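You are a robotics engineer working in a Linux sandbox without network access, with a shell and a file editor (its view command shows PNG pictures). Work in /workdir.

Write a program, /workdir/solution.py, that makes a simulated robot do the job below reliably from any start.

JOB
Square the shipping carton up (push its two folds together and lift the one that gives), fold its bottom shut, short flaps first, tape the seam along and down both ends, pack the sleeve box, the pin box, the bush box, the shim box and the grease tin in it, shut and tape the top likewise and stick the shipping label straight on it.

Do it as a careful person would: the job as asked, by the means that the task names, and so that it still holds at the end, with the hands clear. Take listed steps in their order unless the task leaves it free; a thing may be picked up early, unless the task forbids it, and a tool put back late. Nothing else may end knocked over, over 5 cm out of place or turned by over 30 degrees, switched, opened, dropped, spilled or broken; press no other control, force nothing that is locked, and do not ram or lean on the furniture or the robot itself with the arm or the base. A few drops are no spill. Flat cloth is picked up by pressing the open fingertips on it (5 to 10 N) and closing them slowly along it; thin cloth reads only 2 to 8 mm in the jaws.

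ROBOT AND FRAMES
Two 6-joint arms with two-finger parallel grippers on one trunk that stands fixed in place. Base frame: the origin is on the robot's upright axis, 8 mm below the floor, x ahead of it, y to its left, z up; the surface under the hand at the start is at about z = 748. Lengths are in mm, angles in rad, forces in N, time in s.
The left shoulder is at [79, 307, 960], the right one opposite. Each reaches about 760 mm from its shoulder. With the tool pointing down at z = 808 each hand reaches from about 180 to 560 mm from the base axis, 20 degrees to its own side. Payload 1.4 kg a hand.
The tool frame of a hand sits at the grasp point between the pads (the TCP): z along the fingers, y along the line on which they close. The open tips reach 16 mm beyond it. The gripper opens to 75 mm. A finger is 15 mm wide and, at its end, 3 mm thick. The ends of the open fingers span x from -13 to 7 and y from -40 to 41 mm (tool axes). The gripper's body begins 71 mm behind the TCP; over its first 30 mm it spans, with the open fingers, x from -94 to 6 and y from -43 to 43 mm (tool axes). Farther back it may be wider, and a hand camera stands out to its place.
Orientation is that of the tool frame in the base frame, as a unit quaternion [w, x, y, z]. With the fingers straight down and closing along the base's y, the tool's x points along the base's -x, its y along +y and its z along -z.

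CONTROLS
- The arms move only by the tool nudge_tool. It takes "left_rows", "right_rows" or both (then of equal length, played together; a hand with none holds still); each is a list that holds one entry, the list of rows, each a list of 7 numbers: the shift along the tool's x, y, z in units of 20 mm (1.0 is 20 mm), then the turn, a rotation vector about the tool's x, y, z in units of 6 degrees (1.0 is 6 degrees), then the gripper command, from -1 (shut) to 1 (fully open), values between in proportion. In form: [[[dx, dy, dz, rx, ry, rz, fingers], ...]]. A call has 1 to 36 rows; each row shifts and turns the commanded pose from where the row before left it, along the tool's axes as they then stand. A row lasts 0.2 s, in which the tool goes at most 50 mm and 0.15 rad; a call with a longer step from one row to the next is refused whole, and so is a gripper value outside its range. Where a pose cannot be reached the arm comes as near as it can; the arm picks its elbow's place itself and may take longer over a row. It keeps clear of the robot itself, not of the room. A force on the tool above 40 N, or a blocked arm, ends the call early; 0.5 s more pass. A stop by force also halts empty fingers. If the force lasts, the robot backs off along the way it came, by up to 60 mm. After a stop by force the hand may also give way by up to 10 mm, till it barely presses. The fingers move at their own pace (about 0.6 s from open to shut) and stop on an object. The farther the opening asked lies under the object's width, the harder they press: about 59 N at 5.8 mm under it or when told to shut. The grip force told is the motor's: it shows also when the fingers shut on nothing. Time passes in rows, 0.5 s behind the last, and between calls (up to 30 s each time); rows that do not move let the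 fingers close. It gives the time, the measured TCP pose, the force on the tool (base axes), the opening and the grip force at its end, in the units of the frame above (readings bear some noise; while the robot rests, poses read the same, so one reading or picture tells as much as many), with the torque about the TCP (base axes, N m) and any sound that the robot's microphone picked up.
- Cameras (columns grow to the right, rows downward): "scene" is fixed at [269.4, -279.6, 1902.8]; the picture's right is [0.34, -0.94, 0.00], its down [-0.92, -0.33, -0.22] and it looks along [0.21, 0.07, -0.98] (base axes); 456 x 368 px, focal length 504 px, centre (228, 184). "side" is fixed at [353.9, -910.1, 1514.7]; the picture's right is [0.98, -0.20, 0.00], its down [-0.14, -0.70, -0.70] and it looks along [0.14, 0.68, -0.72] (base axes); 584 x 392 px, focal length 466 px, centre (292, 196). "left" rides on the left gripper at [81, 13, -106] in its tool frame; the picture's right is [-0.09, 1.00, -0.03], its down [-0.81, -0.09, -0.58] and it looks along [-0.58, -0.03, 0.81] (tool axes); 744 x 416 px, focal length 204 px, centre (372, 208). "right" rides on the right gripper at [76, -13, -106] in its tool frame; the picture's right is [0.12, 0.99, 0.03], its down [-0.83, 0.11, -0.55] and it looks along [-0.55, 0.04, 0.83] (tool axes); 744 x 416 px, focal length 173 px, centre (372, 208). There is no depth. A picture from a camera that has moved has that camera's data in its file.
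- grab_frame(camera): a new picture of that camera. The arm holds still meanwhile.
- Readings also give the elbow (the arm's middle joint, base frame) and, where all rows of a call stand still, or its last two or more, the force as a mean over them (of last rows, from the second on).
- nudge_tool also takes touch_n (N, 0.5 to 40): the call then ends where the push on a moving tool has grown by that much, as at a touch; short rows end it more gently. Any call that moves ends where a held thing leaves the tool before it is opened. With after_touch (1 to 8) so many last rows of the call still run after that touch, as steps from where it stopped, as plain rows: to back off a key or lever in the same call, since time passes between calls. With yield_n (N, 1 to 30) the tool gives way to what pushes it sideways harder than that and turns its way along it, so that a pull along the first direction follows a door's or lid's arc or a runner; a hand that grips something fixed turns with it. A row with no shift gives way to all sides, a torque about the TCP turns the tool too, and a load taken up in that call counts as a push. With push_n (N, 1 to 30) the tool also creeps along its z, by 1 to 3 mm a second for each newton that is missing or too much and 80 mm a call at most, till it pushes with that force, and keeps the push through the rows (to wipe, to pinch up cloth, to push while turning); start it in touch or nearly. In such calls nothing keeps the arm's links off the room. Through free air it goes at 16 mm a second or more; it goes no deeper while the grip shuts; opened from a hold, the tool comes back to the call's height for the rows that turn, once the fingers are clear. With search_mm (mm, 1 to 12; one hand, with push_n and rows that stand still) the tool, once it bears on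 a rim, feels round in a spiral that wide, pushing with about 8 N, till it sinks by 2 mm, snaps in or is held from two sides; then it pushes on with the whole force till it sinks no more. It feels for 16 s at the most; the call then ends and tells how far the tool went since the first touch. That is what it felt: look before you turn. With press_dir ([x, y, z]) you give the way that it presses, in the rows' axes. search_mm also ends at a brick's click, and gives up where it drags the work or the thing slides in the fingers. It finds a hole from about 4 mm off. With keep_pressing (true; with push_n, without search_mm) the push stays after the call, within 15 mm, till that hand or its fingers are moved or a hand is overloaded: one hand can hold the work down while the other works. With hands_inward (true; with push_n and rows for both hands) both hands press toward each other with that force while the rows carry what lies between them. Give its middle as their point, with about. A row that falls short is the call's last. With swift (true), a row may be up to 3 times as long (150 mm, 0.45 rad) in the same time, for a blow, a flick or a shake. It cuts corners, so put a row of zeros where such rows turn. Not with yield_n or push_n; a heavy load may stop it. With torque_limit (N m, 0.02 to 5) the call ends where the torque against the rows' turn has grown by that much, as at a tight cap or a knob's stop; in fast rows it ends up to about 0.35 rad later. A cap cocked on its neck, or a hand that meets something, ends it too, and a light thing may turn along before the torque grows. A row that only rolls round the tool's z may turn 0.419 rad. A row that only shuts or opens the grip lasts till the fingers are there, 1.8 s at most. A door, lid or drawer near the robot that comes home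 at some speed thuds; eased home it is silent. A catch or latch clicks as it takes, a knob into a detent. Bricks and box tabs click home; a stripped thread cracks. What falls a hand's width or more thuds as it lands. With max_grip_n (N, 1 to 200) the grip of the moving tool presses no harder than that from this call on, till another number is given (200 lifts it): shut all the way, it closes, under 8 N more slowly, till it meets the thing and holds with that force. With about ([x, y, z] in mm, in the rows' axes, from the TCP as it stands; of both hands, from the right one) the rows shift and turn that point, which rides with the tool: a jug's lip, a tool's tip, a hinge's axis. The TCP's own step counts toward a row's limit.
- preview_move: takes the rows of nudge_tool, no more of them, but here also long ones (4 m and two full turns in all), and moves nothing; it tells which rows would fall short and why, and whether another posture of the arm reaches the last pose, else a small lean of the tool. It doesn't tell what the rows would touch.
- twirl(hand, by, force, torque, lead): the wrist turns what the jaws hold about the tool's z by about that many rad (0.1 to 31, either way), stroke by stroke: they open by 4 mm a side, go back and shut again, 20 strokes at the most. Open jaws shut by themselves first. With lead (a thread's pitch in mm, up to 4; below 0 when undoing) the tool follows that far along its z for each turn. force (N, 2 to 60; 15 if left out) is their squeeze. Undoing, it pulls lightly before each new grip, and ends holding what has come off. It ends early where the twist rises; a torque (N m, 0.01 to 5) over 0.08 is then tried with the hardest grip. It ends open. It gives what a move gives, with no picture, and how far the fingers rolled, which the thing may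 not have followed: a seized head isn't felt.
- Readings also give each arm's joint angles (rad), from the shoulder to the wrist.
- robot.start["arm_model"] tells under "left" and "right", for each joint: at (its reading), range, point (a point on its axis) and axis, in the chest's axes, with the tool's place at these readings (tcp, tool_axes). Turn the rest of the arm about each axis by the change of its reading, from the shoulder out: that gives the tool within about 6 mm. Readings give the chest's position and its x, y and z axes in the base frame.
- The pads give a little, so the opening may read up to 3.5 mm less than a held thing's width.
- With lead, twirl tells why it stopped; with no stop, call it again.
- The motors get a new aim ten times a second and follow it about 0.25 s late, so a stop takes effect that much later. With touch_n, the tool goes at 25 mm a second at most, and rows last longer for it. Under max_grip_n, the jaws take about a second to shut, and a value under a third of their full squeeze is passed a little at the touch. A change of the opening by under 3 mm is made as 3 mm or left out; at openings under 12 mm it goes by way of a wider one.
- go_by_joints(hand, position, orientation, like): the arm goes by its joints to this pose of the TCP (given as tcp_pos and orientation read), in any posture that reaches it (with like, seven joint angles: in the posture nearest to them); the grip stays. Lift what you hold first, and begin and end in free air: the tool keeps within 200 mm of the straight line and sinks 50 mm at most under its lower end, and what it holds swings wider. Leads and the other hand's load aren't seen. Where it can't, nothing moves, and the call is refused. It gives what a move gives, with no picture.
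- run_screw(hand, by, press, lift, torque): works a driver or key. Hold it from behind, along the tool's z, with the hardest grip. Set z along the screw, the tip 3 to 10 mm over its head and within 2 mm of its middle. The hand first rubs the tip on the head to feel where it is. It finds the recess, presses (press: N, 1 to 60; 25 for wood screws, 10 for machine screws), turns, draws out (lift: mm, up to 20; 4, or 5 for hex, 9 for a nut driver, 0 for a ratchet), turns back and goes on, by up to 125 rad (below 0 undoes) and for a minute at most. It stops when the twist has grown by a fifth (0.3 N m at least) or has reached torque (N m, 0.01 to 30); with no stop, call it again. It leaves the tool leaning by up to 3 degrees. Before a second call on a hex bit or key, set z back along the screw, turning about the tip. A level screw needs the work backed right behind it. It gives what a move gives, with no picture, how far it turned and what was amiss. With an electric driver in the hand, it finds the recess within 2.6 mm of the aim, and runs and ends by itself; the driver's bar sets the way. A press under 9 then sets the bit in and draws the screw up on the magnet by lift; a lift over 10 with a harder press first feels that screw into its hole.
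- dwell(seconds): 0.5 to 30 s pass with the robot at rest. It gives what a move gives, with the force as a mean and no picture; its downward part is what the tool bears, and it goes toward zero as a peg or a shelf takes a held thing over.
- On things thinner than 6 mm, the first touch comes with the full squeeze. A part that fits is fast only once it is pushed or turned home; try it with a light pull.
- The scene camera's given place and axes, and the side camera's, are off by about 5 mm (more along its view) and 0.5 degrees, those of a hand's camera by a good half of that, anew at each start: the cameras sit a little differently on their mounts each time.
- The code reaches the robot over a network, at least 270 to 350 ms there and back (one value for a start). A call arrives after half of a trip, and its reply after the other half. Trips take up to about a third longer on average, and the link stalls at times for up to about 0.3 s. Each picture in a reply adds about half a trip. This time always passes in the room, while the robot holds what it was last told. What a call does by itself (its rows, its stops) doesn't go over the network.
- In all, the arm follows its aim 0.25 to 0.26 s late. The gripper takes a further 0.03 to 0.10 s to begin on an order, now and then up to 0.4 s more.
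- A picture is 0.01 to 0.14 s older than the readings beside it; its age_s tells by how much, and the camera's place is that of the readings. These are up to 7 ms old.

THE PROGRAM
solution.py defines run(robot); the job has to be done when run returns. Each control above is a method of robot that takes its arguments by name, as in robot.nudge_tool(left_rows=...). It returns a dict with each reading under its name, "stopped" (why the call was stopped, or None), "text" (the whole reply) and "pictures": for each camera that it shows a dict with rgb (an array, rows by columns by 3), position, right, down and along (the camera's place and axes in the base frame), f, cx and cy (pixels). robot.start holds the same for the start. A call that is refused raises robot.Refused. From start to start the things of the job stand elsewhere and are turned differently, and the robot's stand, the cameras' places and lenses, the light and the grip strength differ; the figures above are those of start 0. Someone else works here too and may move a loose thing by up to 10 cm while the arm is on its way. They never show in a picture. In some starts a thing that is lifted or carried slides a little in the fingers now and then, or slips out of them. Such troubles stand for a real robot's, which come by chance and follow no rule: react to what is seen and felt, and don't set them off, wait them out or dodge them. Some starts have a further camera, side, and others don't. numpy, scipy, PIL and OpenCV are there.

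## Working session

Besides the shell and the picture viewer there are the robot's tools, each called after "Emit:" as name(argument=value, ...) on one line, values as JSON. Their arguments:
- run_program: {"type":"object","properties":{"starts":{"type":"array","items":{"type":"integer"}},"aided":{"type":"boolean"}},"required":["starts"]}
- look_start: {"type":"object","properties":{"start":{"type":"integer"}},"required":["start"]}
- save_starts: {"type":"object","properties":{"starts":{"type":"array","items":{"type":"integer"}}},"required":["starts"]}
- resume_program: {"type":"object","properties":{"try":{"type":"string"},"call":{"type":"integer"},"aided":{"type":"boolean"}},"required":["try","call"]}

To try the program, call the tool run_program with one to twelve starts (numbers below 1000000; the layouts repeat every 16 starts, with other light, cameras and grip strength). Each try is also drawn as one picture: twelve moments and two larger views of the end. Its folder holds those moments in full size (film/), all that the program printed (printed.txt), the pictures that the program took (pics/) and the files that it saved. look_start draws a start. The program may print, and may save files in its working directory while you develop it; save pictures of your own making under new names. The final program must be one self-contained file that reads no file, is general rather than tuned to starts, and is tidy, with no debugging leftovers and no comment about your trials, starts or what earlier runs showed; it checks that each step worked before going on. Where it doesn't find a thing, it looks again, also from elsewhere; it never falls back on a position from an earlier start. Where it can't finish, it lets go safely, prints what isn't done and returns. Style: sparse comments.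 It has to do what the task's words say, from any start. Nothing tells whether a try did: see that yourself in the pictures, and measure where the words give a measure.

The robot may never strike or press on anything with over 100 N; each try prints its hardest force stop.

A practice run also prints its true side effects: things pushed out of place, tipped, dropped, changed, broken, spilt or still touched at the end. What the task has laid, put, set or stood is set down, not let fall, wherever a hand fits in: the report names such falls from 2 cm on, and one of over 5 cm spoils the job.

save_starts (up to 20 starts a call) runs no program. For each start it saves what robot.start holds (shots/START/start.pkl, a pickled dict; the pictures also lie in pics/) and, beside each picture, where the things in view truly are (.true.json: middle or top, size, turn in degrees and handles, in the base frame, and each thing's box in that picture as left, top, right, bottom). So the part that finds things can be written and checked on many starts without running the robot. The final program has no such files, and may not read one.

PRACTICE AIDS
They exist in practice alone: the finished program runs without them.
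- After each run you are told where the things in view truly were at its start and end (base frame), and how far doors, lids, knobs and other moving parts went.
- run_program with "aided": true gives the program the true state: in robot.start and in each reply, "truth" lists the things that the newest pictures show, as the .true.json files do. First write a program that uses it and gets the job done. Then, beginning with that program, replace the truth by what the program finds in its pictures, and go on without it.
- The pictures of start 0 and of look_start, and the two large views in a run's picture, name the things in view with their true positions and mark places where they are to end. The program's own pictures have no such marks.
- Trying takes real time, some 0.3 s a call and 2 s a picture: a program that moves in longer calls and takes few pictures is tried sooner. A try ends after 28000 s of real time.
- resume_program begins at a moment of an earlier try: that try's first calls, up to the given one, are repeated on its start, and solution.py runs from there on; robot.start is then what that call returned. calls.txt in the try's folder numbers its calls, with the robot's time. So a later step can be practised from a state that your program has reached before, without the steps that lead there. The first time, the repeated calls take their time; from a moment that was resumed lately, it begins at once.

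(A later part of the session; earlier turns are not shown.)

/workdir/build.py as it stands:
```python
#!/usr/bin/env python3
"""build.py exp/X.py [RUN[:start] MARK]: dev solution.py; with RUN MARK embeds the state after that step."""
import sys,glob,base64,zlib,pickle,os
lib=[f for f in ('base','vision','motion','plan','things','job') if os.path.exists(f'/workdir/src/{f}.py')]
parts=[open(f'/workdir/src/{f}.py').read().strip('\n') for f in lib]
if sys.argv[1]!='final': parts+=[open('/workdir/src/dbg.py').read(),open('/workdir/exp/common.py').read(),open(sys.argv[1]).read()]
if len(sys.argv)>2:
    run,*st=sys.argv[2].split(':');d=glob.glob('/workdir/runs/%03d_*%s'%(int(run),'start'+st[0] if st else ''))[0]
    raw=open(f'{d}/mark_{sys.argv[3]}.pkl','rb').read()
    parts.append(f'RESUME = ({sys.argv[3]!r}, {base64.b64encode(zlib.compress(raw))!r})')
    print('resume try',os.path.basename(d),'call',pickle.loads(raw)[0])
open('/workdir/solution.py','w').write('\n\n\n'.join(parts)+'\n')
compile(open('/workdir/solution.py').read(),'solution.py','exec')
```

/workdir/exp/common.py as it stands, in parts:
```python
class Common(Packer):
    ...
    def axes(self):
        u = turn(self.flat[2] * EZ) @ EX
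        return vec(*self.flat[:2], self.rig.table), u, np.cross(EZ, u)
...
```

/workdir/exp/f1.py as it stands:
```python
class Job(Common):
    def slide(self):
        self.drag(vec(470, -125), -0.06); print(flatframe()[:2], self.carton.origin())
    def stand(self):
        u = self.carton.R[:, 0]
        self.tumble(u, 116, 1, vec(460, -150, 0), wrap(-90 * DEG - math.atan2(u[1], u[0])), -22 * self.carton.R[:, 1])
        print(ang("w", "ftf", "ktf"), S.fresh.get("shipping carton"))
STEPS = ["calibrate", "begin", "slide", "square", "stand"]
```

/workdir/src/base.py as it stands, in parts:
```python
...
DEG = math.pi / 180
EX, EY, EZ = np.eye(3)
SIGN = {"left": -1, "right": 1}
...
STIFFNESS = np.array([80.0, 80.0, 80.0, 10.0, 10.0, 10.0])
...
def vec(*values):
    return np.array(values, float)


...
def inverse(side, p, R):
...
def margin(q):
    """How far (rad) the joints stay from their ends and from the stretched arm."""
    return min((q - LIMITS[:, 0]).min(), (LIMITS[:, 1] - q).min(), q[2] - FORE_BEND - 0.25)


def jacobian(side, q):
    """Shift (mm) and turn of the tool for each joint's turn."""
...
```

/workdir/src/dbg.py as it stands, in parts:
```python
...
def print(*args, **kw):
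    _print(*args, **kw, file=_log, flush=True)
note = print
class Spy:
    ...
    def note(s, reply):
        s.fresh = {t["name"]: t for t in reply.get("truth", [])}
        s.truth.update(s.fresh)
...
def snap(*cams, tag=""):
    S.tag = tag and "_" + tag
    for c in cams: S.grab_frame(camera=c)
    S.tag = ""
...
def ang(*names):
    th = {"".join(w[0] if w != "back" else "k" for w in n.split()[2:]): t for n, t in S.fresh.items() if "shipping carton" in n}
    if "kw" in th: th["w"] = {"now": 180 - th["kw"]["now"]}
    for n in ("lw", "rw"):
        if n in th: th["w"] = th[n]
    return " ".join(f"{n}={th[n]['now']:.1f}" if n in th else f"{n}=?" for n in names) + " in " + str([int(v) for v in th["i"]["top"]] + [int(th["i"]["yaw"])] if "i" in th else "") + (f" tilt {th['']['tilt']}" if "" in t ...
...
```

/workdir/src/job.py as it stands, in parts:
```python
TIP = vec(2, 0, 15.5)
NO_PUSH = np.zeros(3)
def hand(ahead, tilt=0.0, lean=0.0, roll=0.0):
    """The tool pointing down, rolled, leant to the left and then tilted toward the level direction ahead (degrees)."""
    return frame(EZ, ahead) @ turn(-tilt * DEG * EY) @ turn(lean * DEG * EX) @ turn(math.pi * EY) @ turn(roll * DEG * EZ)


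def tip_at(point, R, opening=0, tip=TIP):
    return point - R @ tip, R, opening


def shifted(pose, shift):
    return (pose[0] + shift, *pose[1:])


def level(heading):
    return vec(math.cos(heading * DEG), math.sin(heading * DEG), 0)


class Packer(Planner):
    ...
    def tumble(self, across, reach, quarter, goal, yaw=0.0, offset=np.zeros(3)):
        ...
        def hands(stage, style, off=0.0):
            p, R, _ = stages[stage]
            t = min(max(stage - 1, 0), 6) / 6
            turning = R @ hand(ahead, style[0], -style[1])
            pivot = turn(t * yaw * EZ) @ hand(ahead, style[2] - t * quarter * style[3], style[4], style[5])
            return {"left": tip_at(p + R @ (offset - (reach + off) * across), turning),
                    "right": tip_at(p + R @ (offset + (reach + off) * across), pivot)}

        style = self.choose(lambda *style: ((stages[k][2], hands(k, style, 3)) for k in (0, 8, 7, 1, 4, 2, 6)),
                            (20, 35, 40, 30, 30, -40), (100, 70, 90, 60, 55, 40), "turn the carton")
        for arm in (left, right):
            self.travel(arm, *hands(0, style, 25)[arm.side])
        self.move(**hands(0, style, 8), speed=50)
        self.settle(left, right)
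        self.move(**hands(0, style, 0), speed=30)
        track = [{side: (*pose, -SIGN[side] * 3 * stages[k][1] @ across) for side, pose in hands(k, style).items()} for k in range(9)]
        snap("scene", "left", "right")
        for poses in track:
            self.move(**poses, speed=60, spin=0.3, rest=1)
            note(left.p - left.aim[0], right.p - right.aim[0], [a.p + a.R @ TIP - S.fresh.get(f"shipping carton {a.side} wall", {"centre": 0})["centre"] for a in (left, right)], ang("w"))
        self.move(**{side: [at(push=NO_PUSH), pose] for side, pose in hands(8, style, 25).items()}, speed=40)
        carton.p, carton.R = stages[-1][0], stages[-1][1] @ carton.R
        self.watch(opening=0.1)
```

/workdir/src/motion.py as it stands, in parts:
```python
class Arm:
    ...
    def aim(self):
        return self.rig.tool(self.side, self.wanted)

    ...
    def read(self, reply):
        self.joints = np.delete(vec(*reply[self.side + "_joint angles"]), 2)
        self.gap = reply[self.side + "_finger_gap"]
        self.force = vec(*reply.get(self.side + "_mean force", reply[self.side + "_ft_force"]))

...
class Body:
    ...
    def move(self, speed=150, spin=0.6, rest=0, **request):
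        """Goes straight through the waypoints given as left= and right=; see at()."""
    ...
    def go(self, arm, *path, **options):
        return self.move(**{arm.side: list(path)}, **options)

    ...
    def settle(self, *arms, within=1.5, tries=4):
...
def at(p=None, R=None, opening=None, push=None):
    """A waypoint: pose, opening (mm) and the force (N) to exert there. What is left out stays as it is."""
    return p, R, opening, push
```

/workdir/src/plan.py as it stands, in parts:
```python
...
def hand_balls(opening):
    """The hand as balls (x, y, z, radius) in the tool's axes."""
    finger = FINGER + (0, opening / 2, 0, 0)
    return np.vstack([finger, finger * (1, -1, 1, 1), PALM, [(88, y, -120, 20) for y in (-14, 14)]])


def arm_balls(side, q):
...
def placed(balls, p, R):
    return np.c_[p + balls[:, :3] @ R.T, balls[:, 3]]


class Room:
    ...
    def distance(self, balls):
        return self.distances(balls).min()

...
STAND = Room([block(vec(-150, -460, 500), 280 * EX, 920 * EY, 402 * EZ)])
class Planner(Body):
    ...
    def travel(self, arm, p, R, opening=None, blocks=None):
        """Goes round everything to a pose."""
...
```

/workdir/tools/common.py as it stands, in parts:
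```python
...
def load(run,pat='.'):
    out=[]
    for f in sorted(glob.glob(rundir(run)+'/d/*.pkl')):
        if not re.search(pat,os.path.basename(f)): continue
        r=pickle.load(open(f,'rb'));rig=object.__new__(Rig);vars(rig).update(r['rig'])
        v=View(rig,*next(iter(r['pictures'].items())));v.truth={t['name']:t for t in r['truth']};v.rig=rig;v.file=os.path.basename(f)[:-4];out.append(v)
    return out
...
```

Emit:
resume_program(try="026_start6", call=48, aided=true)

```text
start 6: the program ran to its end; ended at 184 s after 26 calls; force stops 0; side effects: order carton back is still touched; picture: runs/043_start6/film.png
truly, at the start (base frame, mm): shipping carton middle [510.0, -92.0, 750.0], turned -80.0 degrees; sleeve box middle [406.0, 142.0, 762.0], turned -83.0 degrees; shipping carton inside top [469.0, -99.0, 826.0], turned -80.0 degrees; pin box middle [507.0, 183.0, 762.0], turned 64.0 degrees; bush box middle [390.0, 277.0, 764.0], turned 160.0 degrees; shim box middle [563.0, 117.0, 761.0], turned 174.0 degrees; grease tin middle [547.0, 291.0, 763.0], turned 33.0 degrees; shipping label middle [667.0, 138.0, 823.0], turned -92.0 degrees; shipping carton left bottom flap middle [423.0, -72.0, 756.0], turned to 0.0 degrees (shut 90.0, open 0.0); shipping carton front bottom flap middle [426.0, -107.0, 750.0], turned to 0.0 degrees (shut 90.0, open 0.0); shipping carton left wall middle [504.0, -57.0, 756.0], turned to 2.0 degrees (shut 90.0, open 0.0); shipping carton back bottom flap middle [453.0, -255.0, 759.0], turned to 0.0 degrees (shut 90.0, open 0.0); shipping carton right bottom flap middle [463.0, -289.0, 752.0], turned to -0.0 degrees (shut 90.0, open 0.0); shipping carton back wall middle [538.0, -239.0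, 759.0], turned to 178.0 degrees (shut 90.0, open 0.0); shipping carton left top flap middle [585.0, -42.0, 756.0], turned to 0.0 degrees (shut 90.0, open 0.0); shipping carton front top flap middle [595.0, -76.0, 750.0], turned to 0.0 degrees (shut 90.0, open 0.0)
truly, at the end (base frame, mm): sleeve box middle [406.0, 142.0, 762.0], turned -83.0 degrees; shipping carton inside top [473.0, -102.0, 830.0], turned -81.0 degrees; pin box middle [507.0, 183.0, 762.0], turned 64.0 degrees; bush box middle [390.0, 277.0, 764.0], turned 160.0 degrees; shim box middle [563.0, 117.0, 761.0], turned 174.0 degrees; grease tin middle [547.0, 291.0, 763.0], turned 33.0 degrees; shipping label middle [667.0, 138.0, 823.0], turned -92.0 degrees; shipping carton right wall middle [543.0, -276.0, 750.0], turned to 2.0 degrees (shut 90.0, open 0.0); shipping carton left bottom flap middle [428.0, -71.0, 761.0], turned to 0.5 degrees (shut 90.0, open 0.0); shipping carton back wall middle [537.0, -241.0, 757.0], turned to 178.0 degrees (shut 90.0, open 0.0); shipping carton right bottom flap middle [461.0, -288.0, 750.0], turned to 0.0 degrees (shut 90.0, open 0.0); shipping carton right top flap middle [624.0, -263.0, 750.0], turned to 0.0 degrees (shut 90.0, open 0.0); shipping carton front bottom flap middle [429.0, -106.0, 754.0], turned to -0.1 degrees (shut 90.0, open 0.0); shipping carton back bottom flap middle [452.0, -254.0, 757.0], turned to 0.0 degrees (shut 90.0, open 0.0); shipping carton back top flap middle [623.0, -228.0, 757.0], turned to 0.0 degrees (shut 90.0, open 0.0); shipping carton left wall middle [509.0, -58.0, 761.0], turned to 2.0 degrees (shut 90.0, open 0.0)
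truly, parts that move: shipping carton left bottom flap turns from 90 (shut) to 0 (open) degrees: 0 at the start, 0 to 0.5 on the way, 0.5 at the end; shipping carton front bottom flap turns from 90 (shut) to 0 (open) degrees: 0 at the start, -0.1 to 0 on the way, -0.1 at the end; shipping carton left wall turns from 90 (shut) to 0 (open) degrees: 2 at the start, 2 to 2 on the way, 2 at the end; shipping carton back bottom flap turns from 90 (shut) to 0 (open) degrees: 0 at the start, 0 to 0 on the way, 0 at the end; shipping carton right bottom flap turns from 90 (shut) to 0 (open) degrees: -0 at the start, -0 to -0 on the way, 0 at the end; shipping carton back wall turns from 90 (shut) to 0 (open) degrees: 178 at the start, 178 to 178 on the way, 178 at the end; shipping carton left top flap turns from 90 (shut) to 0 (open) degrees: 0 at the start, 0 to 0 on the way, 0 at the end; shipping carton front top flap turns from 90 (shut) to 0 (open) degrees: 0 at the start, 0 to 0 on the way, 0 at the end
```

```bash
cd /workdir && ./lg; ./tx
```

```text
== begin call 48 t 111
-35 0 -10 8 [-6.5  9.9 17.9] 9.3 [ 3.  -6.9  5.5] -29.9 -30.6  in [470, -102, 830, -80]
-35 0 -30 8 [-6.   9.7 18.6] 35.6 [ 2.9 -5.3  4.6] -42.6 -42.6  in [471, -102, 830, -80]
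-35 0 -30 16 [-7.3 11.6 30.4] 7.5 [ 1.8 -7.3 10.6] -40.7 -41.0  in [473, -102, 830, -81]
-35 -85 -30 8 [-6.3 12.  21.3] 36.7 [ 2.6 -5.5  5.1] -44.0 -44.7  in [473, -102, 830, -81]
Traceback (most recent call last):
  File "solution.py", line 942, in run
    getattr(J, name)(); mark(name)
    ~~~~~~~~~~~~~~~~^^
  File "solution.py", line 1076, in fric
    self.travel(L, *shifted(pose, 25 * EZ)); self.go(L, pose, at(push=-N * EZ), speed=40)
    ~~~~~~~~~~~^^^^^^^^^^^^^^^^^^^^^^^^^^^^
  File "solution.py", line 663, in travel
    raise Failure(f"the {arm.side} arm does not reach {p.round()}")
<run_path>.Failure: the left arm does not reach [ 523. -193.  795.]
```

```bash
cd /workdir; python3 - <<'EOF'
s=open('src/job.py').read()
s=s.replace("-SIGN[side] * 3 * stages","-SIGN[side] * 7 * stages")
s=s.replace("(offset + (reach + off) * across), pivot)","(offset + (reach + off) * across + 8 * EZ), pivot)")
open('src/job.py','w').write(s)
EOF
./build.py exp/f1.py 39 square
```

```text
resume try 039_start6 call 77
```

Emit:
resume_program(try="039_start6", call=77, aided=true)

```text
start 6: the program ran to its end; ended at 226 s after 22 calls; force stops 0; side effects: none; picture: runs/044_start6/film.png
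truly, at the start (base frame, mm): shipping carton middle [510.0, -92.0, 750.0], turned -80.0 degrees; sleeve box middle [406.0, 142.0, 762.0], turned -83.0 degrees; shipping carton inside top [469.0, -99.0, 826.0], turned -80.0 degrees; pin box middle [507.0, 183.0, 762.0], turned 64.0 degrees; bush box middle [390.0, 277.0, 764.0], turned 160.0 degrees; shim box middle [563.0, 117.0, 761.0], turned 174.0 degrees; grease tin middle [547.0, 291.0, 763.0], turned 33.0 degrees; shipping label middle [667.0, 138.0, 823.0], turned -92.0 degrees; shipping carton left bottom flap middle [423.0, -72.0, 756.0], turned to 0.0 degrees (shut 90.0, open 0.0); shipping carton front bottom flap middle [426.0, -107.0, 750.0], turned to 0.0 degrees (shut 90.0, open 0.0); shipping carton left wall middle [504.0, -57.0, 756.0], turned to 2.0 degrees (shut 90.0, open 0.0); shipping carton back bottom flap middle [453.0, -255.0, 759.0], turned to 0.0 degrees (shut 90.0, open 0.0); shipping carton right bottom flap middle [463.0, -289.0, 752.0], turned to -0.0 degrees (shut 90.0, open 0.0); shipping carton back wall middle [538.0, -239.0, 759.0], turned to 178.0 degrees (shut 90.0, open 0.0); shipping carton left top flap middle [585.0, -42.0, 756.0], turned to 0.0 degrees (shut 90.0, open 0.0); shipping carton front top flap middle [595.0, -76.0, 750.0], turned to 0.0 degrees (shut 90.0, open 0.0)
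truly, at the end (base frame, mm): shipping carton middle [474.0, 1.0, 750.0], turned -77.0 degrees; sleeve box middle [404.0, 147.0, 762.0], turned -81.0 degrees; shipping carton inside top [433.0, -8.0, 826.0], turned -77.0 degrees; pin box middle [507.0, 183.0, 762.0], turned 63.0 degrees; bush box middle [390.0, 277.0, 764.0], turned 160.0 degrees; shim box middle [560.0, 156.0, 761.0], turned -173.0 degrees; grease tin middle [547.0, 291.0, 763.0], turned 33.0 degrees; shipping label middle [667.0, 138.0, 823.0], turned -92.0 degrees; shipping carton back bottom flap middle [412.0, -117.0, 864.0], turned to 0.0 degrees (shut 90.0, open 0.0); shipping carton back wall middle [496.0, -97.0, 864.0], turned to 132.5 degrees (shut 90.0, open 0.0); shipping carton left bottom flap middle [380.0, 42.0, 808.0], turned to 0.4 degrees (shut 90.0, open 0.0); shipping carton left wall middle [460.0, 61.0, 808.0], turned to 47.5 degrees (shut 90.0, open 0.0); shipping carton right bottom flap middle [429.0, -175.0, 806.0], turned to -0.0 degrees (shut 90.0, open 0.0); shipping carton front bottom flap middle [389.0, -18.0, 750.0], turned to 0.1 degrees (shut 90.0, open 0.0); shipping carton back top flap middle [580.0, -78.0, 864.0], turned to 1.0 degrees (shut 90.0, open 0.0); shipping carton right wall middle [510.0, -157.0, 806.0], turned to 47.5 degrees (shut 90.0, open 0.0)
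truly, parts that move: shipping carton left bottom flap turns from 90 (shut) to 0 (open) degrees: 0 at the start, 0 to 0.4 on the way, 0.4 at the end; shipping carton front bottom flap turns from 90 (shut) to 0 (open) degrees: 0 at the start, 0 to 0.1 on the way, 0.1 at the end; shipping carton left wall turns from 90 (shut) to 0 (open) degrees: 2 at the start, 2 to 78.8 on the way, 47.5 at the end; shipping carton back bottom flap turns from 90 (shut) to 0 (open) degrees: 0 at the start, 0 to 0 on the way, 0 at the end; shipping carton right bottom flap turns from 90 (shut) to 0 (open) degrees: -0 at the start, -0 to -0 on the way, -0 at the end; shipping carton back wall turns from 90 (shut) to 0 (open) degrees: 178 at the start, 101.2 to 178 on the way, 132.5 at the end; shipping carton left top flap turns from 90 (shut) to 0 (open) degrees: 0 at the start, 0 to 1.7 on the way, 1.7 at the end; shipping carton front top flap turns from 90 (shut) to 0 (open) degrees: 0 at the start, 0 to 0.1 on the way, 0.1 at the end
```

```bash
cd /workdir && ./lg | head -8; ./mont.py last '008._left|008._right' 2 1
```

```text
turn the carton [50.3 60.5 71.2 47.8 42.1 12.6] 1.0 26 
[-1.  -1.7  0.5] [-2.8  2.2 -2.5] [array([-23.5,  -1.6,   1.2]), array([-23.8,  -6.4,   7.1])] w=78.8 in  tilt 0
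[ 1.1 -3.   4.5] [-5.8  5.2 -4.6] [array([-20.2,  -5.9,  25.5]), array([-24. ,  -5.3,   7.9])] w=75.0 in  tilt 4
[ -1.9 -10.   10.6] [-16.3  15.1  -6.1] [array([-22.4, -21.5,  70.1]), array([-25.3,  -8.7,   8.6])] w=56.5 in  tilt 14
[ -4.6 -12.9  10.2] [-17.   23.2   3. ] [array([-25.5, -61.5,  98.4]), array([-19.1, -30.1,  99. ])] w=69.1 in  tilt 0
[ -5.  -13.3   9.5] [-17.9  27.3   6. ] [array([-24.8, -73. , 115.6]), array([-23.7, -37.7, 119.2])] w=69.1 in  tilt 0
[ -6.6 -14.    5.7] [-15.8  27.8   7. ] [array([-24.2, -85.1, 119. ]), array([-24.5, -49.2, 125.8])] w=69.1 in  tilt 0
[ -7.3 -14.9   3.1] [-12.2  28.2   8.3] [array([-22. , -97.7, 112.4]), array([-23.4, -61.1, 121.3])] w=69.1 in  tilt 0
/workdir/runs/044_start6 2
```

View /workdir/v/m.png

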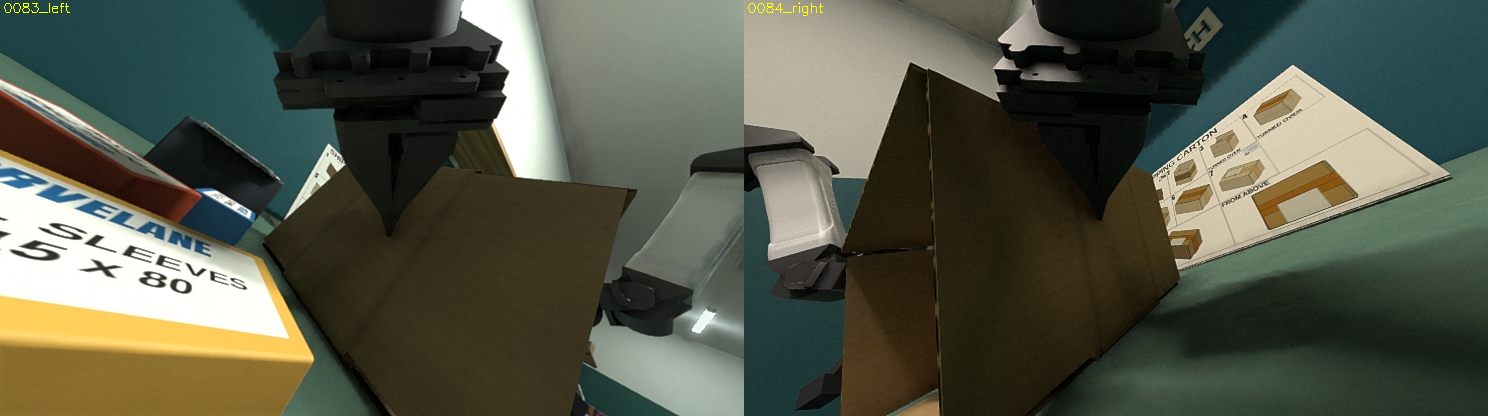

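```bash
cd /workdir && cat > exp/f2.py <<'EOF'
class Job(Common):
    def fric(self):
        c, u, v = self.axes(); L, Rt = self.left, self.right
        pose = tip_at(c - 60 * u + 9 * EZ, hand(level(-40), 20))
        self.travel(L, *shifted(pose, 30 * EZ)); self.go(L, pose, at(push=-25 * EZ), speed=40)
        for tilt, lean, roll, op in ((0, 0, 0, 0), (0, 25, 0, 0), (0, -20, 0, 0), (25, 0, 90, 0), (25, 0, -90, 0), (25, 10, 90, 0), (25, -10, 90, 0), (50, 0, 90, 0), (0, 30, 90, 60), (0, 30, -90, 60)):
            pose = tip_at(c + 170 * u - 85 * v + 10 * EZ, hand(v, tilt, lean, roll), op)
            try: self.travel(Rt, *shifted(pose, 25 * EZ - 30 * u))
            except Failure as e: print(e); continue
            self.go(Rt, shifted(pose, -30 * u), speed=40); self.settle(Rt); self.go(Rt, at(push=-6 * EZ))
            out = []
            for d in (45, -45):
                self.go(Rt, shifted(pose, d * u), speed=40, rest=1)
                Jm = jacobian("right", Rt.wanted)[:3]; F = 6 * EZ + np.linalg.solve(Jm / STIFFNESS @ Jm.T / 1000, Rt.p - Rt.aim[0])
                out += [vec(F @ u, F[2]), round(abs(F @ u) / F[2], 2)]
            print(tilt, lean, roll, op, *out)
            self.go(Rt, at(push=NO_PUSH), at(Rt.aim[0] + 30 * EZ))
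STEPS = ["calibrate", "begin", "fric"]
EOF
./build.py exp/f2.py 26 calibrate; ./dry.py 6
```

```text
resume try 026_start6 call 48
REACH right 0.74 clear -8 [ 450. -225.  774.] [0.31 0.86 1.49 0.79 1.88 0.16] fric:self.go(Rt, shifted(pose, d * u), speed=40, rest=1
REACH right 0.74 clear -8 [ 450. -225.  774.] [0.31 0.86 1.49 0.79 1.88 0.16] fric:self.go(Rt, at(push=NO_PUSH), at(Rt.aim[0] + 30 * 
REACH right 0.72 clear -3 [ 448. -226.  799.] [0.29 0.77 1.52 0.82 1.85 0.25] travel:stop = self.swing(**{arm.side: [(*self.rig.tool(ar swing:return self.play({side: track + track[-1:] * (coun
dry 62 calls 164 s

== fric call 110 t 164
```

Emit:
resume_program(try="026_start6", call=48, aided=true)

```text
start 6: the program ran to its end; ended at 321 s after 99 calls; force stops 0; side effects: order carton left is still touched; picture: runs/045_start6/film.png
truly, at the start (base frame, mm): shipping carton middle [510.0, -92.0, 750.0], turned -80.0 degrees; sleeve box middle [406.0, 142.0, 762.0], turned -83.0 degrees; shipping carton inside top [469.0, -99.0, 826.0], turned -80.0 degrees; pin box middle [507.0, 183.0, 762.0], turned 64.0 degrees; bush box middle [390.0, 277.0, 764.0], turned 160.0 degrees; shim box middle [563.0, 117.0, 761.0], turned 174.0 degrees; grease tin middle [547.0, 291.0, 763.0], turned 33.0 degrees; shipping label middle [667.0, 138.0, 823.0], turned -92.0 degrees; shipping carton left bottom flap middle [423.0, -72.0, 756.0], turned to 0.0 degrees (shut 90.0, open 0.0); shipping carton front bottom flap middle [426.0, -107.0, 750.0], turned to 0.0 degrees (shut 90.0, open 0.0); shipping carton left wall middle [504.0, -57.0, 756.0], turned to 2.0 degrees (shut 90.0, open 0.0); shipping carton back bottom flap middle [453.0, -255.0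, 759.0], turned to 0.0 degrees (shut 90.0, open 0.0); shipping carton right bottom flap middle [463.0, -289.0, 752.0], turned to -0.0 degrees (shut 90.0, open 0.0); shipping carton back wall middle [538.0, -239.0, 759.0], turned to 178.0 degrees (shut 90.0, open 0.0); shipping carton left top flap middle [585.0, -42.0, 756.0], turned to 0.0 degrees (shut 90.0, open 0.0); shipping carton front top flap middle [595.0, -76.0, 750.0], turned to 0.0 degrees (shut 90.0, open 0.0)
truly, at the end (base frame, mm): sleeve box middle [406.0, 142.0, 762.0], turned -83.0 degrees; shipping carton inside top [469.0, -97.0, 826.0], turned -79.0 degrees; pin box middle [507.0, 183.0, 762.0], turned 64.0 degrees; bush box middle [390.0, 277.0, 764.0], turned 160.0 degrees; shim box middle [563.0, 117.0, 761.0], turned 174.0 degrees; grease tin middle [547.0, 291.0, 763.0], turned 33.0 degrees; shipping label middle [667.0, 138.0, 823.0], turned -92.0 degrees; shipping carton left wall middle [503.0, -55.0, 756.0], turned to 2.1 degrees (shut 90.0, open 0.0); shipping carton back bottom flap middle [453.0, -253.0, 759.0], turned to 0.5 degrees (shut 90.0, open 0.0); shipping carton right bottom flap middle [463.0, -286.0, 752.0], turned to -0.1 degrees (shut 90.0, open 0.0); shipping carton left bottom flap middle [422.0, -70.0, 756.0], turned to 0.0 degrees (shut 90.0, open 0.0); shipping carton left top flap middle [584.0, -40.0, 756.0], turned to 0.0 degrees (shut 90.0, open 0.0); shipping carton front bottom flap middle [425.0, -105.0, 750.0], turned to 0.0 degrees (shut 90.0, open 0.0); shipping carton back wall middle [538.0, -237.0, 759.0], turned to 178.0 degrees (shut 90.0, open 0.0); shipping carton front top flap middle [595.0, -73.0, 750.0], turned to 0.0 degrees (shut 90.0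, open 0.0); shipping carton right wall middle [544.0, -271.0, 752.0], turned to 2.0 degrees (shut 90.0, open 0.0)
truly, parts that move: shipping carton left bottom flap turns from 90 (shut) to 0 (open) degrees: 0 at the start, 0 to 0 on the way, 0 at the end; shipping carton front bottom flap turns from 90 (shut) to 0 (open) degrees: 0 at the start, 0 to 0 on the way, 0 at the end; shipping carton left wall turns from 90 (shut) to 0 (open) degrees: 2 at the start, 2 to 2.1 on the way, 2.1 at the end; shipping carton back bottom flap turns from 90 (shut) to 0 (open) degrees: 0 at the start, 0 to 0.6 on the way, 0.5 at the end; shipping carton right bottom flap turns from 90 (shut) to 0 (open) degrees: -0 at the start, -0.1 to -0 on the way, -0.1 at the end; shipping carton back wall turns from 90 (shut) to 0 (open) degrees: 178 at the start, 178 to 178 on the way, 178 at the end; shipping carton left top flap turns from 90 (shut) to 0 (open) degrees: 0 at the start, 0 to 0 on the way, 0 at the end; shipping carton front top flap turns from 90 (shut) to 0 (open) degrees: 0 at the start, 0 to 0 on the way, 0 at the end
```

```bash
cd /workdir && ./lg
```

```text
== begin call 48 t 111
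0 0 0 0 [-5.6  7.1] 0.79 [5.6 7.4] 0.75
0 25 0 0 [-3.4  5.6] 0.61 [6.7 9.6] 0.7
0 -20 0 0 [-7. 10.] 0.7 [4.  5.4] 0.75
25 0 90 0 [-4.2  9.6] 0.44 [ 6.3 11. ] 0.58
25 0 -90 0 [-6.6  9.2] 0.71 [4.1 7.6] 0.54
25 10 90 0 [-4.1  7.8] 0.53 [ 7.1 10.3] 0.69
25 -10 90 0 [-5.2  8.5] 0.61 [ 5.6 10.7] 0.52
50 0 90 0 [-0.9  6.3] 0.15 [1.9 7.4] 0.26
0 30 90 60 [-3.7  6.7] 0.55 [ 7.6 11. ] 0.69
0 30 -90 60 [-5.6  6.2] 0.91 [ 6.7 10.4] 0.65
== fric call 147 t 321
```

```bash
cd /workdir; cat > /tmp/t1.py <<'EOF'
exec(open('/workdir/tools/common.py').read());exec(open('/workdir/src/job.py').read())
import itertools
from multiprocessing import Pool
def f(a):
    x,y,yaw=a;out=[];ah=level(yaw);u=np.cross(ah,EZ)
    for side in SIGN:
      for th in (90,65):
        best=(-9,)
        for lean,tilt,roll in itertools.product((15,30,45,60,75,90),range(-60,180,10),(90,-90)):
            if lean<60 and (hand(ah,0,SIGN[side]*lean,roll)[:,0]@u)*SIGN[side]>0: continue
            m=9
            for t in (0,1,.5):
                a=t*th*DEG;z=740+78*math.cos(a)+145*math.sin(a)+10*(t>0)
                R=hand(ah,tilt-t*th,SIGN[side]*lean,roll);p=tip_at(vec(x,y,z)+SIGN[side]*114*u,R)[0]
                q=inverse(side,p,R);m=min(m,margin(q))
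                if m<best[0]:break
                h=placed(hand_balls(0),p,R)
                m=min(m,(STAND.distance(arm_balls(side,q)[7:-1])-30)/60,STAND.distance(h)/60,((h[:,2]-h[:,3]).min()-740)/30)
            best=max(best,(round(m,2),lean,tilt,roll))
        out.append(f"{side[0]}{th}: {best[0]:.2f} {best[1:]}")
    return f"{x} {y} {yaw} "+' | '.join(out)
print('\n'.join(Pool().map(f,list(itertools.product((320,400,480),(-200,-100),(-20,0,20))))))
EOF
python3 /tmp/t1.py
```

```text
320 -200 -20 l90: 0.22 (60, 60, 90) | l65: 0.49 (60, 50, 90) | r90: -0.00 (75, 50, 90) | r65: 0.08 (75, 120, -90)
320 -200 0 l90: 0.28 (75, 10, 90) | l65: 0.49 (60, 30, 90) | r90: 0.09 (60, 80, -90) | r65: 0.21 (45, 70, 90)
320 -200 20 l90: 0.34 (60, 10, 90) | l65: 0.54 (60, 0, 90) | r90: 0.05 (30, 80, 90) | r65: 0.32 (15, 70, 90)
320 -100 -20 l90: 0.20 (75, 50, -90) | l65: 0.47 (60, 60, -90) | r90: 0.05 (90, 100, 90) | r65: 0.17 (75, 40, 90)
320 -100 0 l90: 0.23 (60, 30, 90) | l65: 0.33 (60, 20, 90) | r90: 0.15 (60, 70, 90) | r65: 0.25 (75, 40, 90)
320 -100 20 l90: 0.21 (60, 10, 90) | l65: 0.31 (60, 0, 90) | r90: 0.10 (45, 80, 90) | r65: 0.33 (30, 70, 90)
400 -200 -20 l90: 0.25 (60, 80, -90) | l65: 0.29 (75, 50, -90) | r90: 0.20 (60, 70, 90) | r65: 0.28 (45, 50, 90)
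400 -200 0 l90: 0.40 (60, 50, 90) | l65: 0.53 (60, 40, 90) | r90: 0.06 (45, 80, 90) | r65: 0.37 (30, 70, 90)
400 -200 20 l90: 0.47 (60, 30, 90) | l65: 0.67 (60, 30, 90) | r90: -0.03 (15, 80, 90) | r65: 0.25 (30, 0, 90)
400 -100 -20 l90: 0.22 (75, 20, 90) | l65: 0.41 (60, 70, -90) | r90: 0.23 (75, 50, 90) | r65: 0.34 (60, 30, 90)
400 -100 0 l90: 0.30 (75, -20, 90) | l65: 0.45 (60, 40, 90) | r90: 0.15 (60, 50, -90) | r65: 0.36 (45, 60, 90)
400 -100 20 l90: 0.30 (60, 30, 90) | l65: 0.45 (60, 20, 90) | r90: -0.04 (30, 80, 90) | r65: 0.24 (30, 70, 90)
480 -200 -20 l90: 0.12 (75, 100, 90) | l65: 0.36 (60, 90, -90) | r90: 0.22 (60, 70, 90) | r65: 0.43 (60, 40, -90)
480 -200 0 l90: 0.30 (75, 60, 90) | l65: 0.49 (60, 50, 90) | r90: -0.09 (30, 80, 90) | r65: 0.27 (45, 80, 90)
480 -200 20 l90: 0.52 (75, 10, 90) | l65: 0.67 (60, 40, 90) | r90: -0.30 (15, 90, 90) | r65: 0.28 (15, 80, 90)
480 -100 -20 l90: 0.00 (60, 100, -90) | l65: 0.37 (45, 80, -90) | r90: 0.27 (75, 40, 90) | r65: 0.36 (75, 30, -90)
480 -100 0 l90: 0.25 (60, 60, 90) | l65: 0.50 (75, 40, 90) | r90: 0.08 (60, 80, 90) | r65: 0.38 (45, 70, 90)
480 -100 20 l90: 0.36 (60, 40, 90) | l65: 0.51 (60, 30, 90) | r90: -0.25 (15, 90, 90) | r65: 0.24 (30, 80, 90)
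```

```bash
cd /workdir && python3 - <<'EOF'
s=open('src/job.py').read()
s=s.replace("* across + 8 * EZ), pivot)","* across), pivot)")
s=s.replace("hand(ahead, style[0], -style[1])","hand(ahead, style[0], -style[1], 90)").replace("* across), turning),","* across), turning, 50),")
s=s.replace("style[4], style[5])","style[4], 90)")
s=s.replace("(20, 35, 40, 30, 30, -40), (100, 70, 90, 60, 55, 40)","(-10, 56, 30, 30, 25), (90, 84, 90, 60, 70)")
s=s.replace("-SIGN[side] * 7 * stages","-SIGN[side] * 6 * stages")
open('src/job.py','w').write(s)
EOF
sed -i 's/-22 \* self/-10 * self/' exp/f1.py; ./build.py exp/f1.py 39 square; ./dry.py 6 v
```

```text
resume try 039_start6 call 77
dry 16 calls 43 s
turn the carton [46.8 61.3 67.3 47.5 47.8] 1.0 112 
[0. 0. 0.] [0. 0. 0.] [array([464.4,  37.2, 826.7]), array([ 502.9, -191.6,  826.7])] w=? in 
[0. 0. 0.] [0. 0. 0.] [array([464.4,  37.2, 846.7]), array([ 502.9, -191.6,  846.7])] w=? in 
[0. 0. 0.] [0. 0. 0.] [array([462.3,  25.6, 878.8]), array([ 494.4, -204.2,  878.9])] w=? in 
[0. 0. 0.] [0. 0. 0.] [array([460.8,  13.9, 903.6]), array([ 486.6, -216.6,  903.6])] w=? in 
[0. 0. 0.] [0. 0. 0.] [array([460. ,   2.2, 919.2]), array([ 479.4, -229. ,  919.2])] w=? in 
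[0. 0. 0.] [0. 0. 0.] [array([459.7,  -9.6, 924.5]), array([ 472.6, -241.3,  924.5])] w=? in 
[0. 0. 0.] [0. 0. 0.] [array([459.7, -21.7, 919.3]), array([ 466.2, -253.6,  919.3])] w=? in 
[0. 0. 0.] [0. 0. 0.] [array([460. , -34. , 903.9]), array([ 460. , -266. ,  903.9])] w=? in 
[0. 0. 0.] [0. 0. 0.] [array([460. , -34. , 883.9]), array([ 460. , -266. ,  883.9])] w=? in 
look [ 45.  45.   0. 210.] 1.0 0 
look [-50.  50.   0. 210.] 1.0 0 
track [ 460.  -150.   873.9] [0. 0. 0.] [78.8 -0.  -0.  -0.  -0.   0.  -0.  -0.   0. ] [0. 0. 0. 0.] 0.8
w=? ftf=? ktf=? in  None
== stand call 99 t 43

== stand call 99 t 43
```

Emit:
resume_program(try="039_start6", call=77, aided=true)

```text
start 6: the program ran to its end; ended at 233 s after 25 calls; force stops 0; side effects: none; picture: runs/046_start6/film.png
truly, at the start (base frame, mm): shipping carton middle [510.0, -92.0, 750.0], turned -80.0 degrees; sleeve box middle [406.0, 142.0, 762.0], turned -83.0 degrees; shipping carton inside top [469.0, -99.0, 826.0], turned -80.0 degrees; pin box middle [507.0, 183.0, 762.0], turned 64.0 degrees; bush box middle [390.0, 277.0, 764.0], turned 160.0 degrees; shim box middle [563.0, 117.0, 761.0], turned 174.0 degrees; grease tin middle [547.0, 291.0, 763.0], turned 33.0 degrees; shipping label middle [667.0, 138.0, 823.0], turned -92.0 degrees; shipping carton left bottom flap middle [423.0, -72.0, 756.0], turned to 0.0 degrees (shut 90.0, open 0.0); shipping carton front bottom flap middle [426.0, -107.0, 750.0], turned to 0.0 degrees (shut 90.0, open 0.0); shipping carton left wall middle [504.0, -57.0, 756.0], turned to 2.0 degrees (shut 90.0, open 0.0); shipping carton back bottom flap middle [453.0, -255.0, 759.0], turned to 0.0 degrees (shut 90.0, open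 0.0); shipping carton right bottom flap middle [463.0, -289.0, 752.0], turned to -0.0 degrees (shut 90.0, open 0.0); shipping carton back wall middle [538.0, -239.0, 759.0], turned to 178.0 degrees (shut 90.0, open 0.0); shipping carton left top flap middle [585.0, -42.0, 756.0], turned to 0.0 degrees (shut 90.0, open 0.0); shipping carton front top flap middle [595.0, -76.0, 750.0], turned to 0.0 degrees (shut 90.0, open 0.0)
truly, at the end (base frame, mm): shipping carton middle [475.0, 0.0, 750.0], turned -78.0 degrees; sleeve box middle [405.0, 146.0, 762.0], turned -81.0 degrees; shipping carton inside top [433.0, -8.0, 826.0], turned -78.0 degrees; pin box middle [507.0, 183.0, 762.0], turned 64.0 degrees; bush box middle [390.0, 277.0, 764.0], turned 160.0 degrees; shim box middle [563.0, 153.0, 761.0], turned -171.0 degrees; grease tin middle [547.0, 291.0, 763.0], turned 33.0 degrees; shipping label middle [667.0, 138.0, 823.0], turned -92.0 degrees; shipping carton back bottom flap middle [410.0, -115.0, 866.0], turned to 0.0 degrees (shut 90.0, open 0.0); shipping carton back wall middle [495.0, -97.0, 866.0], turned to 131.6 degrees (shut 90.0, open 0.0); shipping carton left bottom flap middle [382.0, 44.0, 809.0], turned to 0.3 degrees (shut 90.0, open 0.0); shipping carton left wall middle [462.0, 61.0, 809.0], turned to 48.4 degrees (shut 90.0, open 0.0); shipping carton right bottom flap middle [427.0, -174.0, 806.0], turned to -0.0 degrees (shut 90.0, open 0.0); shipping carton front bottom flap middle [390.0, -17.0, 750.0], turned to 0.0 degrees (shut 90.0, open 0.0); shipping carton back top flap middle [579.0, -80.0, 866.0], turned to 0.0 degrees (shut 90.0, open 0.0); shipping carton right wall middle [507.0, -158.0, 807.0], turned to 48.4 degrees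 (shut 90.0, open 0.0)
truly, parts that move: shipping carton left bottom flap turns from 90 (shut) to 0 (open) degrees: 0 at the start, 0 to 0.3 on the way, 0.3 at the end; shipping carton front bottom flap turns from 90 (shut) to 0 (open) degrees: 0 at the start, 0 to 0 on the way, 0 at the end; shipping carton left wall turns from 90 (shut) to 0 (open) degrees: 2 at the start, 2 to 78.6 on the way, 48.4 at the end; shipping carton back bottom flap turns from 90 (shut) to 0 (open) degrees: 0 at the start, 0 to 0 on the way, 0 at the end; shipping carton right bottom flap turns from 90 (shut) to 0 (open) degrees: -0 at the start, -0 to -0 on the way, -0 at the end; shipping carton back wall turns from 90 (shut) to 0 (open) degrees: 178 at the start, 101.4 to 178 on the way, 131.6 at the end; shipping carton left top flap turns from 90 (shut) to 0 (open) degrees: 0 at the start, 0 to 1.5 on the way, 1.5 at the end; shipping carton front top flap turns from 90 (shut) to 0 (open) degrees: 0 at the start, 0 to 0 on the way, 0 at the end
```

```bash
cd /workdir && ./lg
```

```text
turn the carton [46.8 61.3 67.3 47.5 47.8] 1.0 112 
[ -5.5 -11.1   3.9] [-2.7  5.7 -3. ] [array([-22.6,  -2.4,   9.8]), array([-44.9,  -2.9, -35.5])] w=57.0 in [461, -49, 845, -73] tilt 10
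[ -4.9 -16.5  11.3] [-8.8 12.3 -4.9] [array([-20.1, -11. ,  35.6]), array([-45.4,  -2.1, -35.3])] w=51.9 in [455, -38, 854, -74] tilt 15
[ -9.5 -17.    7.1] [-12.8  14.8  -2.6] [array([-13. , -23.1,  65.4]), array([-42.3, -14. ,  -7.5])] w=49.1 in [440, -32, 856, -74] tilt 17
[ -9.6 -18.3   9.9] [-10.4  14.8  -0.7] [array([ -6.4, -57. ,  93.2]), array([-36.6, -39.4,  52.1])] w=59.0 in  tilt 8
[ -7.8 -18.3  12.8] [-11.3  17.3   1.3] [array([ -6.3, -74.6, 112.7]), array([-43.9, -51.1, 102. ])] w=64.9 in  tilt 0
[ -6.9 -18.4  10.4] [-10.1  17.5   3.6] [array([ -5.7, -86.4, 115.5]), array([-49.3, -63.3, 109.7])] w=64.9 in  tilt 0
[ -7.7 -17.6   7. ] [-9.4 18.2  4.5] [array([ -6.3, -97.6, 106.9]), array([-55. , -74.9, 105.4])] w=64.9 in  tilt 0
[ -6.9 -17.3  10.3] [-7.4 18.   6. ] [array([  -6.3, -106.5,   95.9]), array([-59.1, -85.5,  92.5])] w=62.9 in  tilt 0
[ -6.7 -21.9  18.6] [-6.9 17.6  4.6] [array([  -6.1, -111.2,   88.6]), array([-56.5, -84.9,  76.1])] w=55.6 in [434, -22, 826, -77] tilt 0
look [ 45.  45.   0. 210.] 1.0 0 
look [-50.  50.   0. 210.] 1.0 0 
track [ 469.5 -149.5  873.9] [ 9.5  0.5 11.3] [78.3  0.  -0.  -0.  -0.  -0.  -0.  -0.   0. ] [2.2 6.2 0.6 4.7] 0.06
w=48.4 ftf=? ktf=0.0 in [433, -8, 826, -78] tilt 0 {'name': 'shipping carton', 'centre': [475.0, 0.0, 750.0], 'size': [220.0, 96.0, 4.0], 'yaw': -78.0, 'tilt': 0, 'foot_top_z': [748.0, 751.0]}
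== stand call 102 t 231
```

```bash
cd /workdir && ls runs/046_start6/d; ./mont.py last '008._' 3 0.8; ./tx; python3 - <<'EOF'
exec(open('/workdir/tools/common.py').read())
for v in load('last','008._scene'): print({n[16:]:(t.get('centre'),t.get('now'),t.get('tilt')) for n,t in v.truth.items() if 'wall' in n or n=='shipping carton'})
EOF
```

```text
0085_scene.pkl
0086_left.pkl
0087_right.pkl
0099_right.pkl
0101_left.pkl
0102_scene.pkl
/workdir/runs/046_start6 3
{'': ([492.0, -61.0, 750.0], None, 0), 'right wall': ([514.0, -187.0, 825.0], 77.7, None), 'left wall': ([475.0, 33.0, 825.0], 77.7, None), 'back wall': ([497.0, -93.0, 900.0], 102.3, None)}
```

View /workdir/v/m.png

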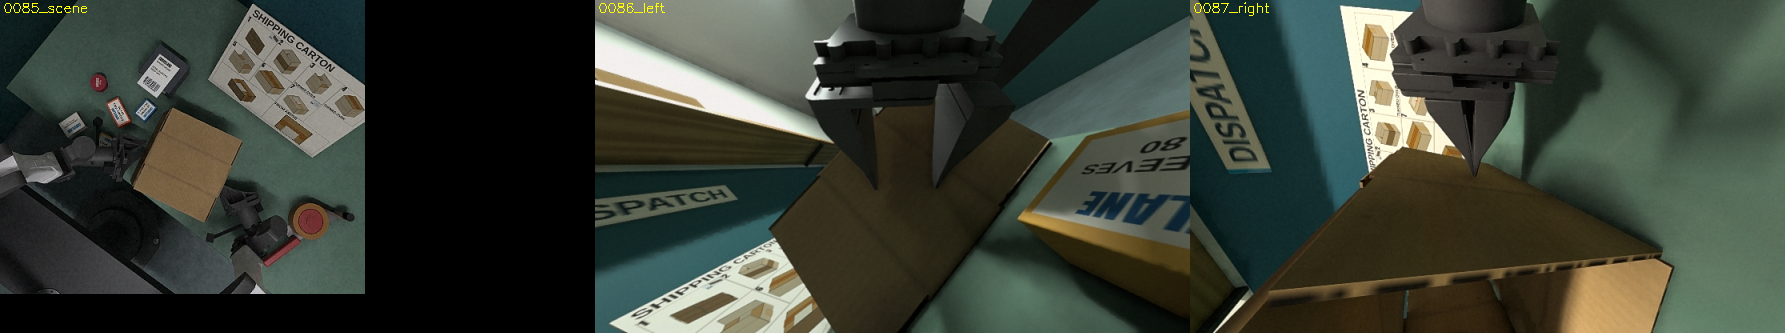

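```bash
cd /workdir && cat > exp/f3.py <<'EOF'
class Job(Common):
    def state(self, tag):
        L, Rt = self.left, self.right
        note(tag, L.p - L.aim[0], Rt.p - Rt.aim[0], *[(a.p + a.R @ TIP - S.fresh.get(f"shipping carton {a.side} wall", {"centre": 0})["centre"]) @ self.carton.R for a in (L, Rt)], ang("w"))
    def ramp(self):
        C, L, Rt = self.carton, self.left, self.right; u, v = C.R[:, 0], C.R[:, 1]
        def hands(off, up=0):
            return {"left": tip_at(C.p - (116 + off) * u + up * EZ, hand(v, 47, -70, 90), 50), "right": tip_at(C.p + (116 + off) * u + up * EZ, hand(v, 67, 62, 90))}
        for a in (L, Rt): self.travel(a, *hands(25)[a.side])
        self.move(**hands(8), speed=50); self.settle(L, Rt); snap("scene"); self.state("near")
        self.move(**hands(0), speed=20); self.state("at")
        for F in (1, 2, 3, 4, 5, 6, 8):
            self.move(left=at(push=F * u), right=at(push=-F * u), rest=1); self.state(F)
        for up in (10, 20, 30):
            self.move(**hands(0, up), speed=20, rest=1); self.state(f"up{up}")
        self.move(**hands(0, up), rest=15); self.state("wait")
STEPS = ["square", "ramp"]
EOF
./build.py exp/f3.py 39 square; ./dry.py 6
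```

```text
resume try 039_start6 call 77
dry 15 calls 32 s

== ramp call 93 t 32
```

Emit:
resume_program(try="039_start6", call=77, aided=true)

```text
start 6: the program ran to its end; ended at 220 s after 20 calls; force stops 0; side effects: order carton right is still touched; order carton left is still touched; picture: runs/047_start6/film.png
truly, at the start (base frame, mm): shipping carton middle [510.0, -92.0, 750.0], turned -80.0 degrees; sleeve box middle [406.0, 142.0, 762.0], turned -83.0 degrees; shipping carton inside top [469.0, -99.0, 826.0], turned -80.0 degrees; pin box middle [507.0, 183.0, 762.0], turned 64.0 degrees; bush box middle [390.0, 277.0, 764.0], turned 160.0 degrees; shim box middle [563.0, 117.0, 761.0], turned 174.0 degrees; grease tin middle [547.0, 291.0, 763.0], turned 33.0 degrees; shipping label middle [667.0, 138.0, 823.0], turned -92.0 degrees; shipping carton left bottom flap middle [423.0, -72.0, 756.0], turned to 0.0 degrees (shut 90.0, open 0.0); shipping carton front bottom flap middle [426.0, -107.0, 750.0], turned to 0.0 degrees (shut 90.0, open 0.0); shipping carton left wall middle [504.0, -57.0, 756.0], turned to 2.0 degrees (shut 90.0, open 0.0); shipping carton back bottom flap middle [453.0, -255.0, 759.0], turned to 0.0 degrees (shut 90.0, open 0.0); shipping carton right bottom flap middle [463.0, -289.0, 752.0], turned to -0.0 degrees (shut 90.0, open 0.0); shipping carton back wall middle [538.0, -239.0, 759.0], turned to 178.0 degrees (shut 90.0, open 0.0); shipping carton left top flap middle [585.0, -42.0, 756.0], turned to 0.0 degrees (shut 90.0, open 0.0); shipping carton front top flap middle [595.0, -76.0, 750.0], turned to 0.0 degrees (shut 90.0, open 0.0)
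truly, at the end (base frame, mm): shipping carton middle [489.0, -73.0, 770.0], turned -79.0 degrees; sleeve box middle [406.0, 142.0, 762.0], turned -83.0 degrees; pin box middle [507.0, 183.0, 762.0], turned 64.0 degrees; bush box middle [390.0, 277.0, 764.0], turned 160.0 degrees; shim box middle [563.0, 117.0, 761.0], turned 175.0 degrees; grease tin middle [547.0, 291.0, 763.0], turned 33.0 degrees; shipping label middle [667.0, 138.0, 823.0], turned -92.0 degrees; shipping carton left wall middle [471.0, 36.0, 843.0], turned to 87.1 degrees (shut 90.0, open 0.0); shipping carton right wall middle [512.0, -184.0, 851.0], turned to 87.1 degrees (shut 90.0, open 0.0); shipping carton right bottom flap middle [430.0, -199.0, 853.0], turned to -0.0 degrees (shut 90.0, open 0.0); shipping carton left bottom flap middle [390.0, 21.0, 845.0], turned to 0.3 degrees (shut 90.0, open 0.0); shipping carton left top flap middle [552.0, 50.0, 841.0], turned to 1.4 degrees (shut 90.0, open 0.0); shipping carton right top flap middle [593.0, -169.0, 849.0], turned to -0.0 degrees (shut 90.0, open 0.0); shipping carton back wall middle [493.0, -75.0, 924.0], turned to 92.9 degrees (shut 90.0, open 0.0); shipping carton back bottom flap middle [408.0, -90.0, 926.0], turned to 0.0 degrees (shut 90.0, open 0.0); shipping carton front bottom flap middle [404.0, -89.0, 772.0], turned to 0.0 degrees (shut 90.0, open 0.0)
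truly, parts that move: shipping carton left bottom flap turns from 90 (shut) to 0 (open) degrees: 0 at the start, 0 to 0.3 on the way, 0.3 at the end; shipping carton front bottom flap turns from 90 (shut) to 0 (open) degrees: 0 at the start, 0 to 0 on the way, 0 at the end; shipping carton left wall turns from 90 (shut) to 0 (open) degrees: 2 at the start, 2 to 89.4 on the way, 87.1 at the end; shipping carton back bottom flap turns from 90 (shut) to 0 (open) degrees: 0 at the start, 0 to 0 on the way, 0 at the end; shipping carton right bottom flap turns from 90 (shut) to 0 (open) degrees: -0 at the start, -0 to -0 on the way, -0 at the end; shipping carton back wall turns from 90 (shut) to 0 (open) degrees: 178 at the start, 90.6 to 178 on the way, 92.9 at the end; shipping carton left top flap turns from 90 (shut) to 0 (open) degrees: 0 at the start, 0 to 1.4 on the way, 1.4 at the end; shipping carton front top flap turns from 90 (shut) to 0 (open) degrees: 0 at the start, 0 to 0 on the way, 0 at the end
```

```bash
cd /workdir && ./lg; ./tx
```

```text
near [ 0.7 -0.8  1.9] [ 0.5 -0.3  0.2] [-12.    0.5   2.7] [12.2 -0.6  1.8] w=78.6 in  tilt 0
at [-0.2  2.6  0.2] [ 0.4 -1.8 -1.6] [-8.5  0.5  1.9] [ 4.6 -1.6  0.1] w=77.6 in  tilt 0
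1 [-0.   1.8  0.2] [ 0.5 -1.8 -1.7] [-7.9 -0.4  1.9] [ 4.6 -1.5 -0. ] w=77.5 in  tilt 0
2 [-0.3  1.4  0.2] [ 0.1 -1.3 -1.6] [-7.4  0.2  1.9] [ 4.1 -1.8 -0. ] w=77.5 in  tilt 0
3 [-0.4  1.2  0.6] [-0.5 -1.1 -2.1] [-7.2  0.   2.3] [ 3.7 -2.4 -0.5] w=77.7 in  tilt 0
4 [-0.4  1.2  0.8] [-1.2 -0.2 -2.5] [-7.1  0.   2.4] [ 2.8 -2.  -0.9] w=77.8 in  tilt 0
5 [-0.5  1.2  0.3] [-1.1 -0.2 -1.8] [-7.2 -0.1  2. ] [ 2.8 -1.9 -0.3] w=77.8 in  tilt 0
6 [-0.9  0.4  0.4] [-1.1 -0.2 -1.8] [-6.5 -0.7  1.9] [ 2.8 -1.9 -0.3] w=77.8 in  tilt 0
8 [-1.  -0.5  1.1] [-2.5  0.9 -2.2] [-5.5 -1.   1.7] [ 1.7 -2.2 -0.6] w=78.5 in  tilt 0
up10 [-3.5 -1.7 -6. ] [-4.5  3.3 -5.4] [-2.3 -1.1  2.6] [ 1.4 -2.2  0.2] w=89.4 in  tilt 1
up20 [-4.  -0.9 -7.6] [-3.4  3.  -4.8] [-2.  -0.7  2.7] [ 1.6 -2.1  0.8] w=88.4 in  tilt 2
up30 [-4.2 -1.  -9. ] [-3.4  3.7 -5. ] [-2.  -0.9  3.4] [ 1.7 -3.1  0.6] w=87.2 in  tilt 2
wait [-4.3 -1.  -9.2] [-3.8  3.8 -5.1] [-2.  -1.   4.2] [ 1.6 -3.5  0.5] w=87.1 in  tilt 2
== ramp call 97 t 220
```

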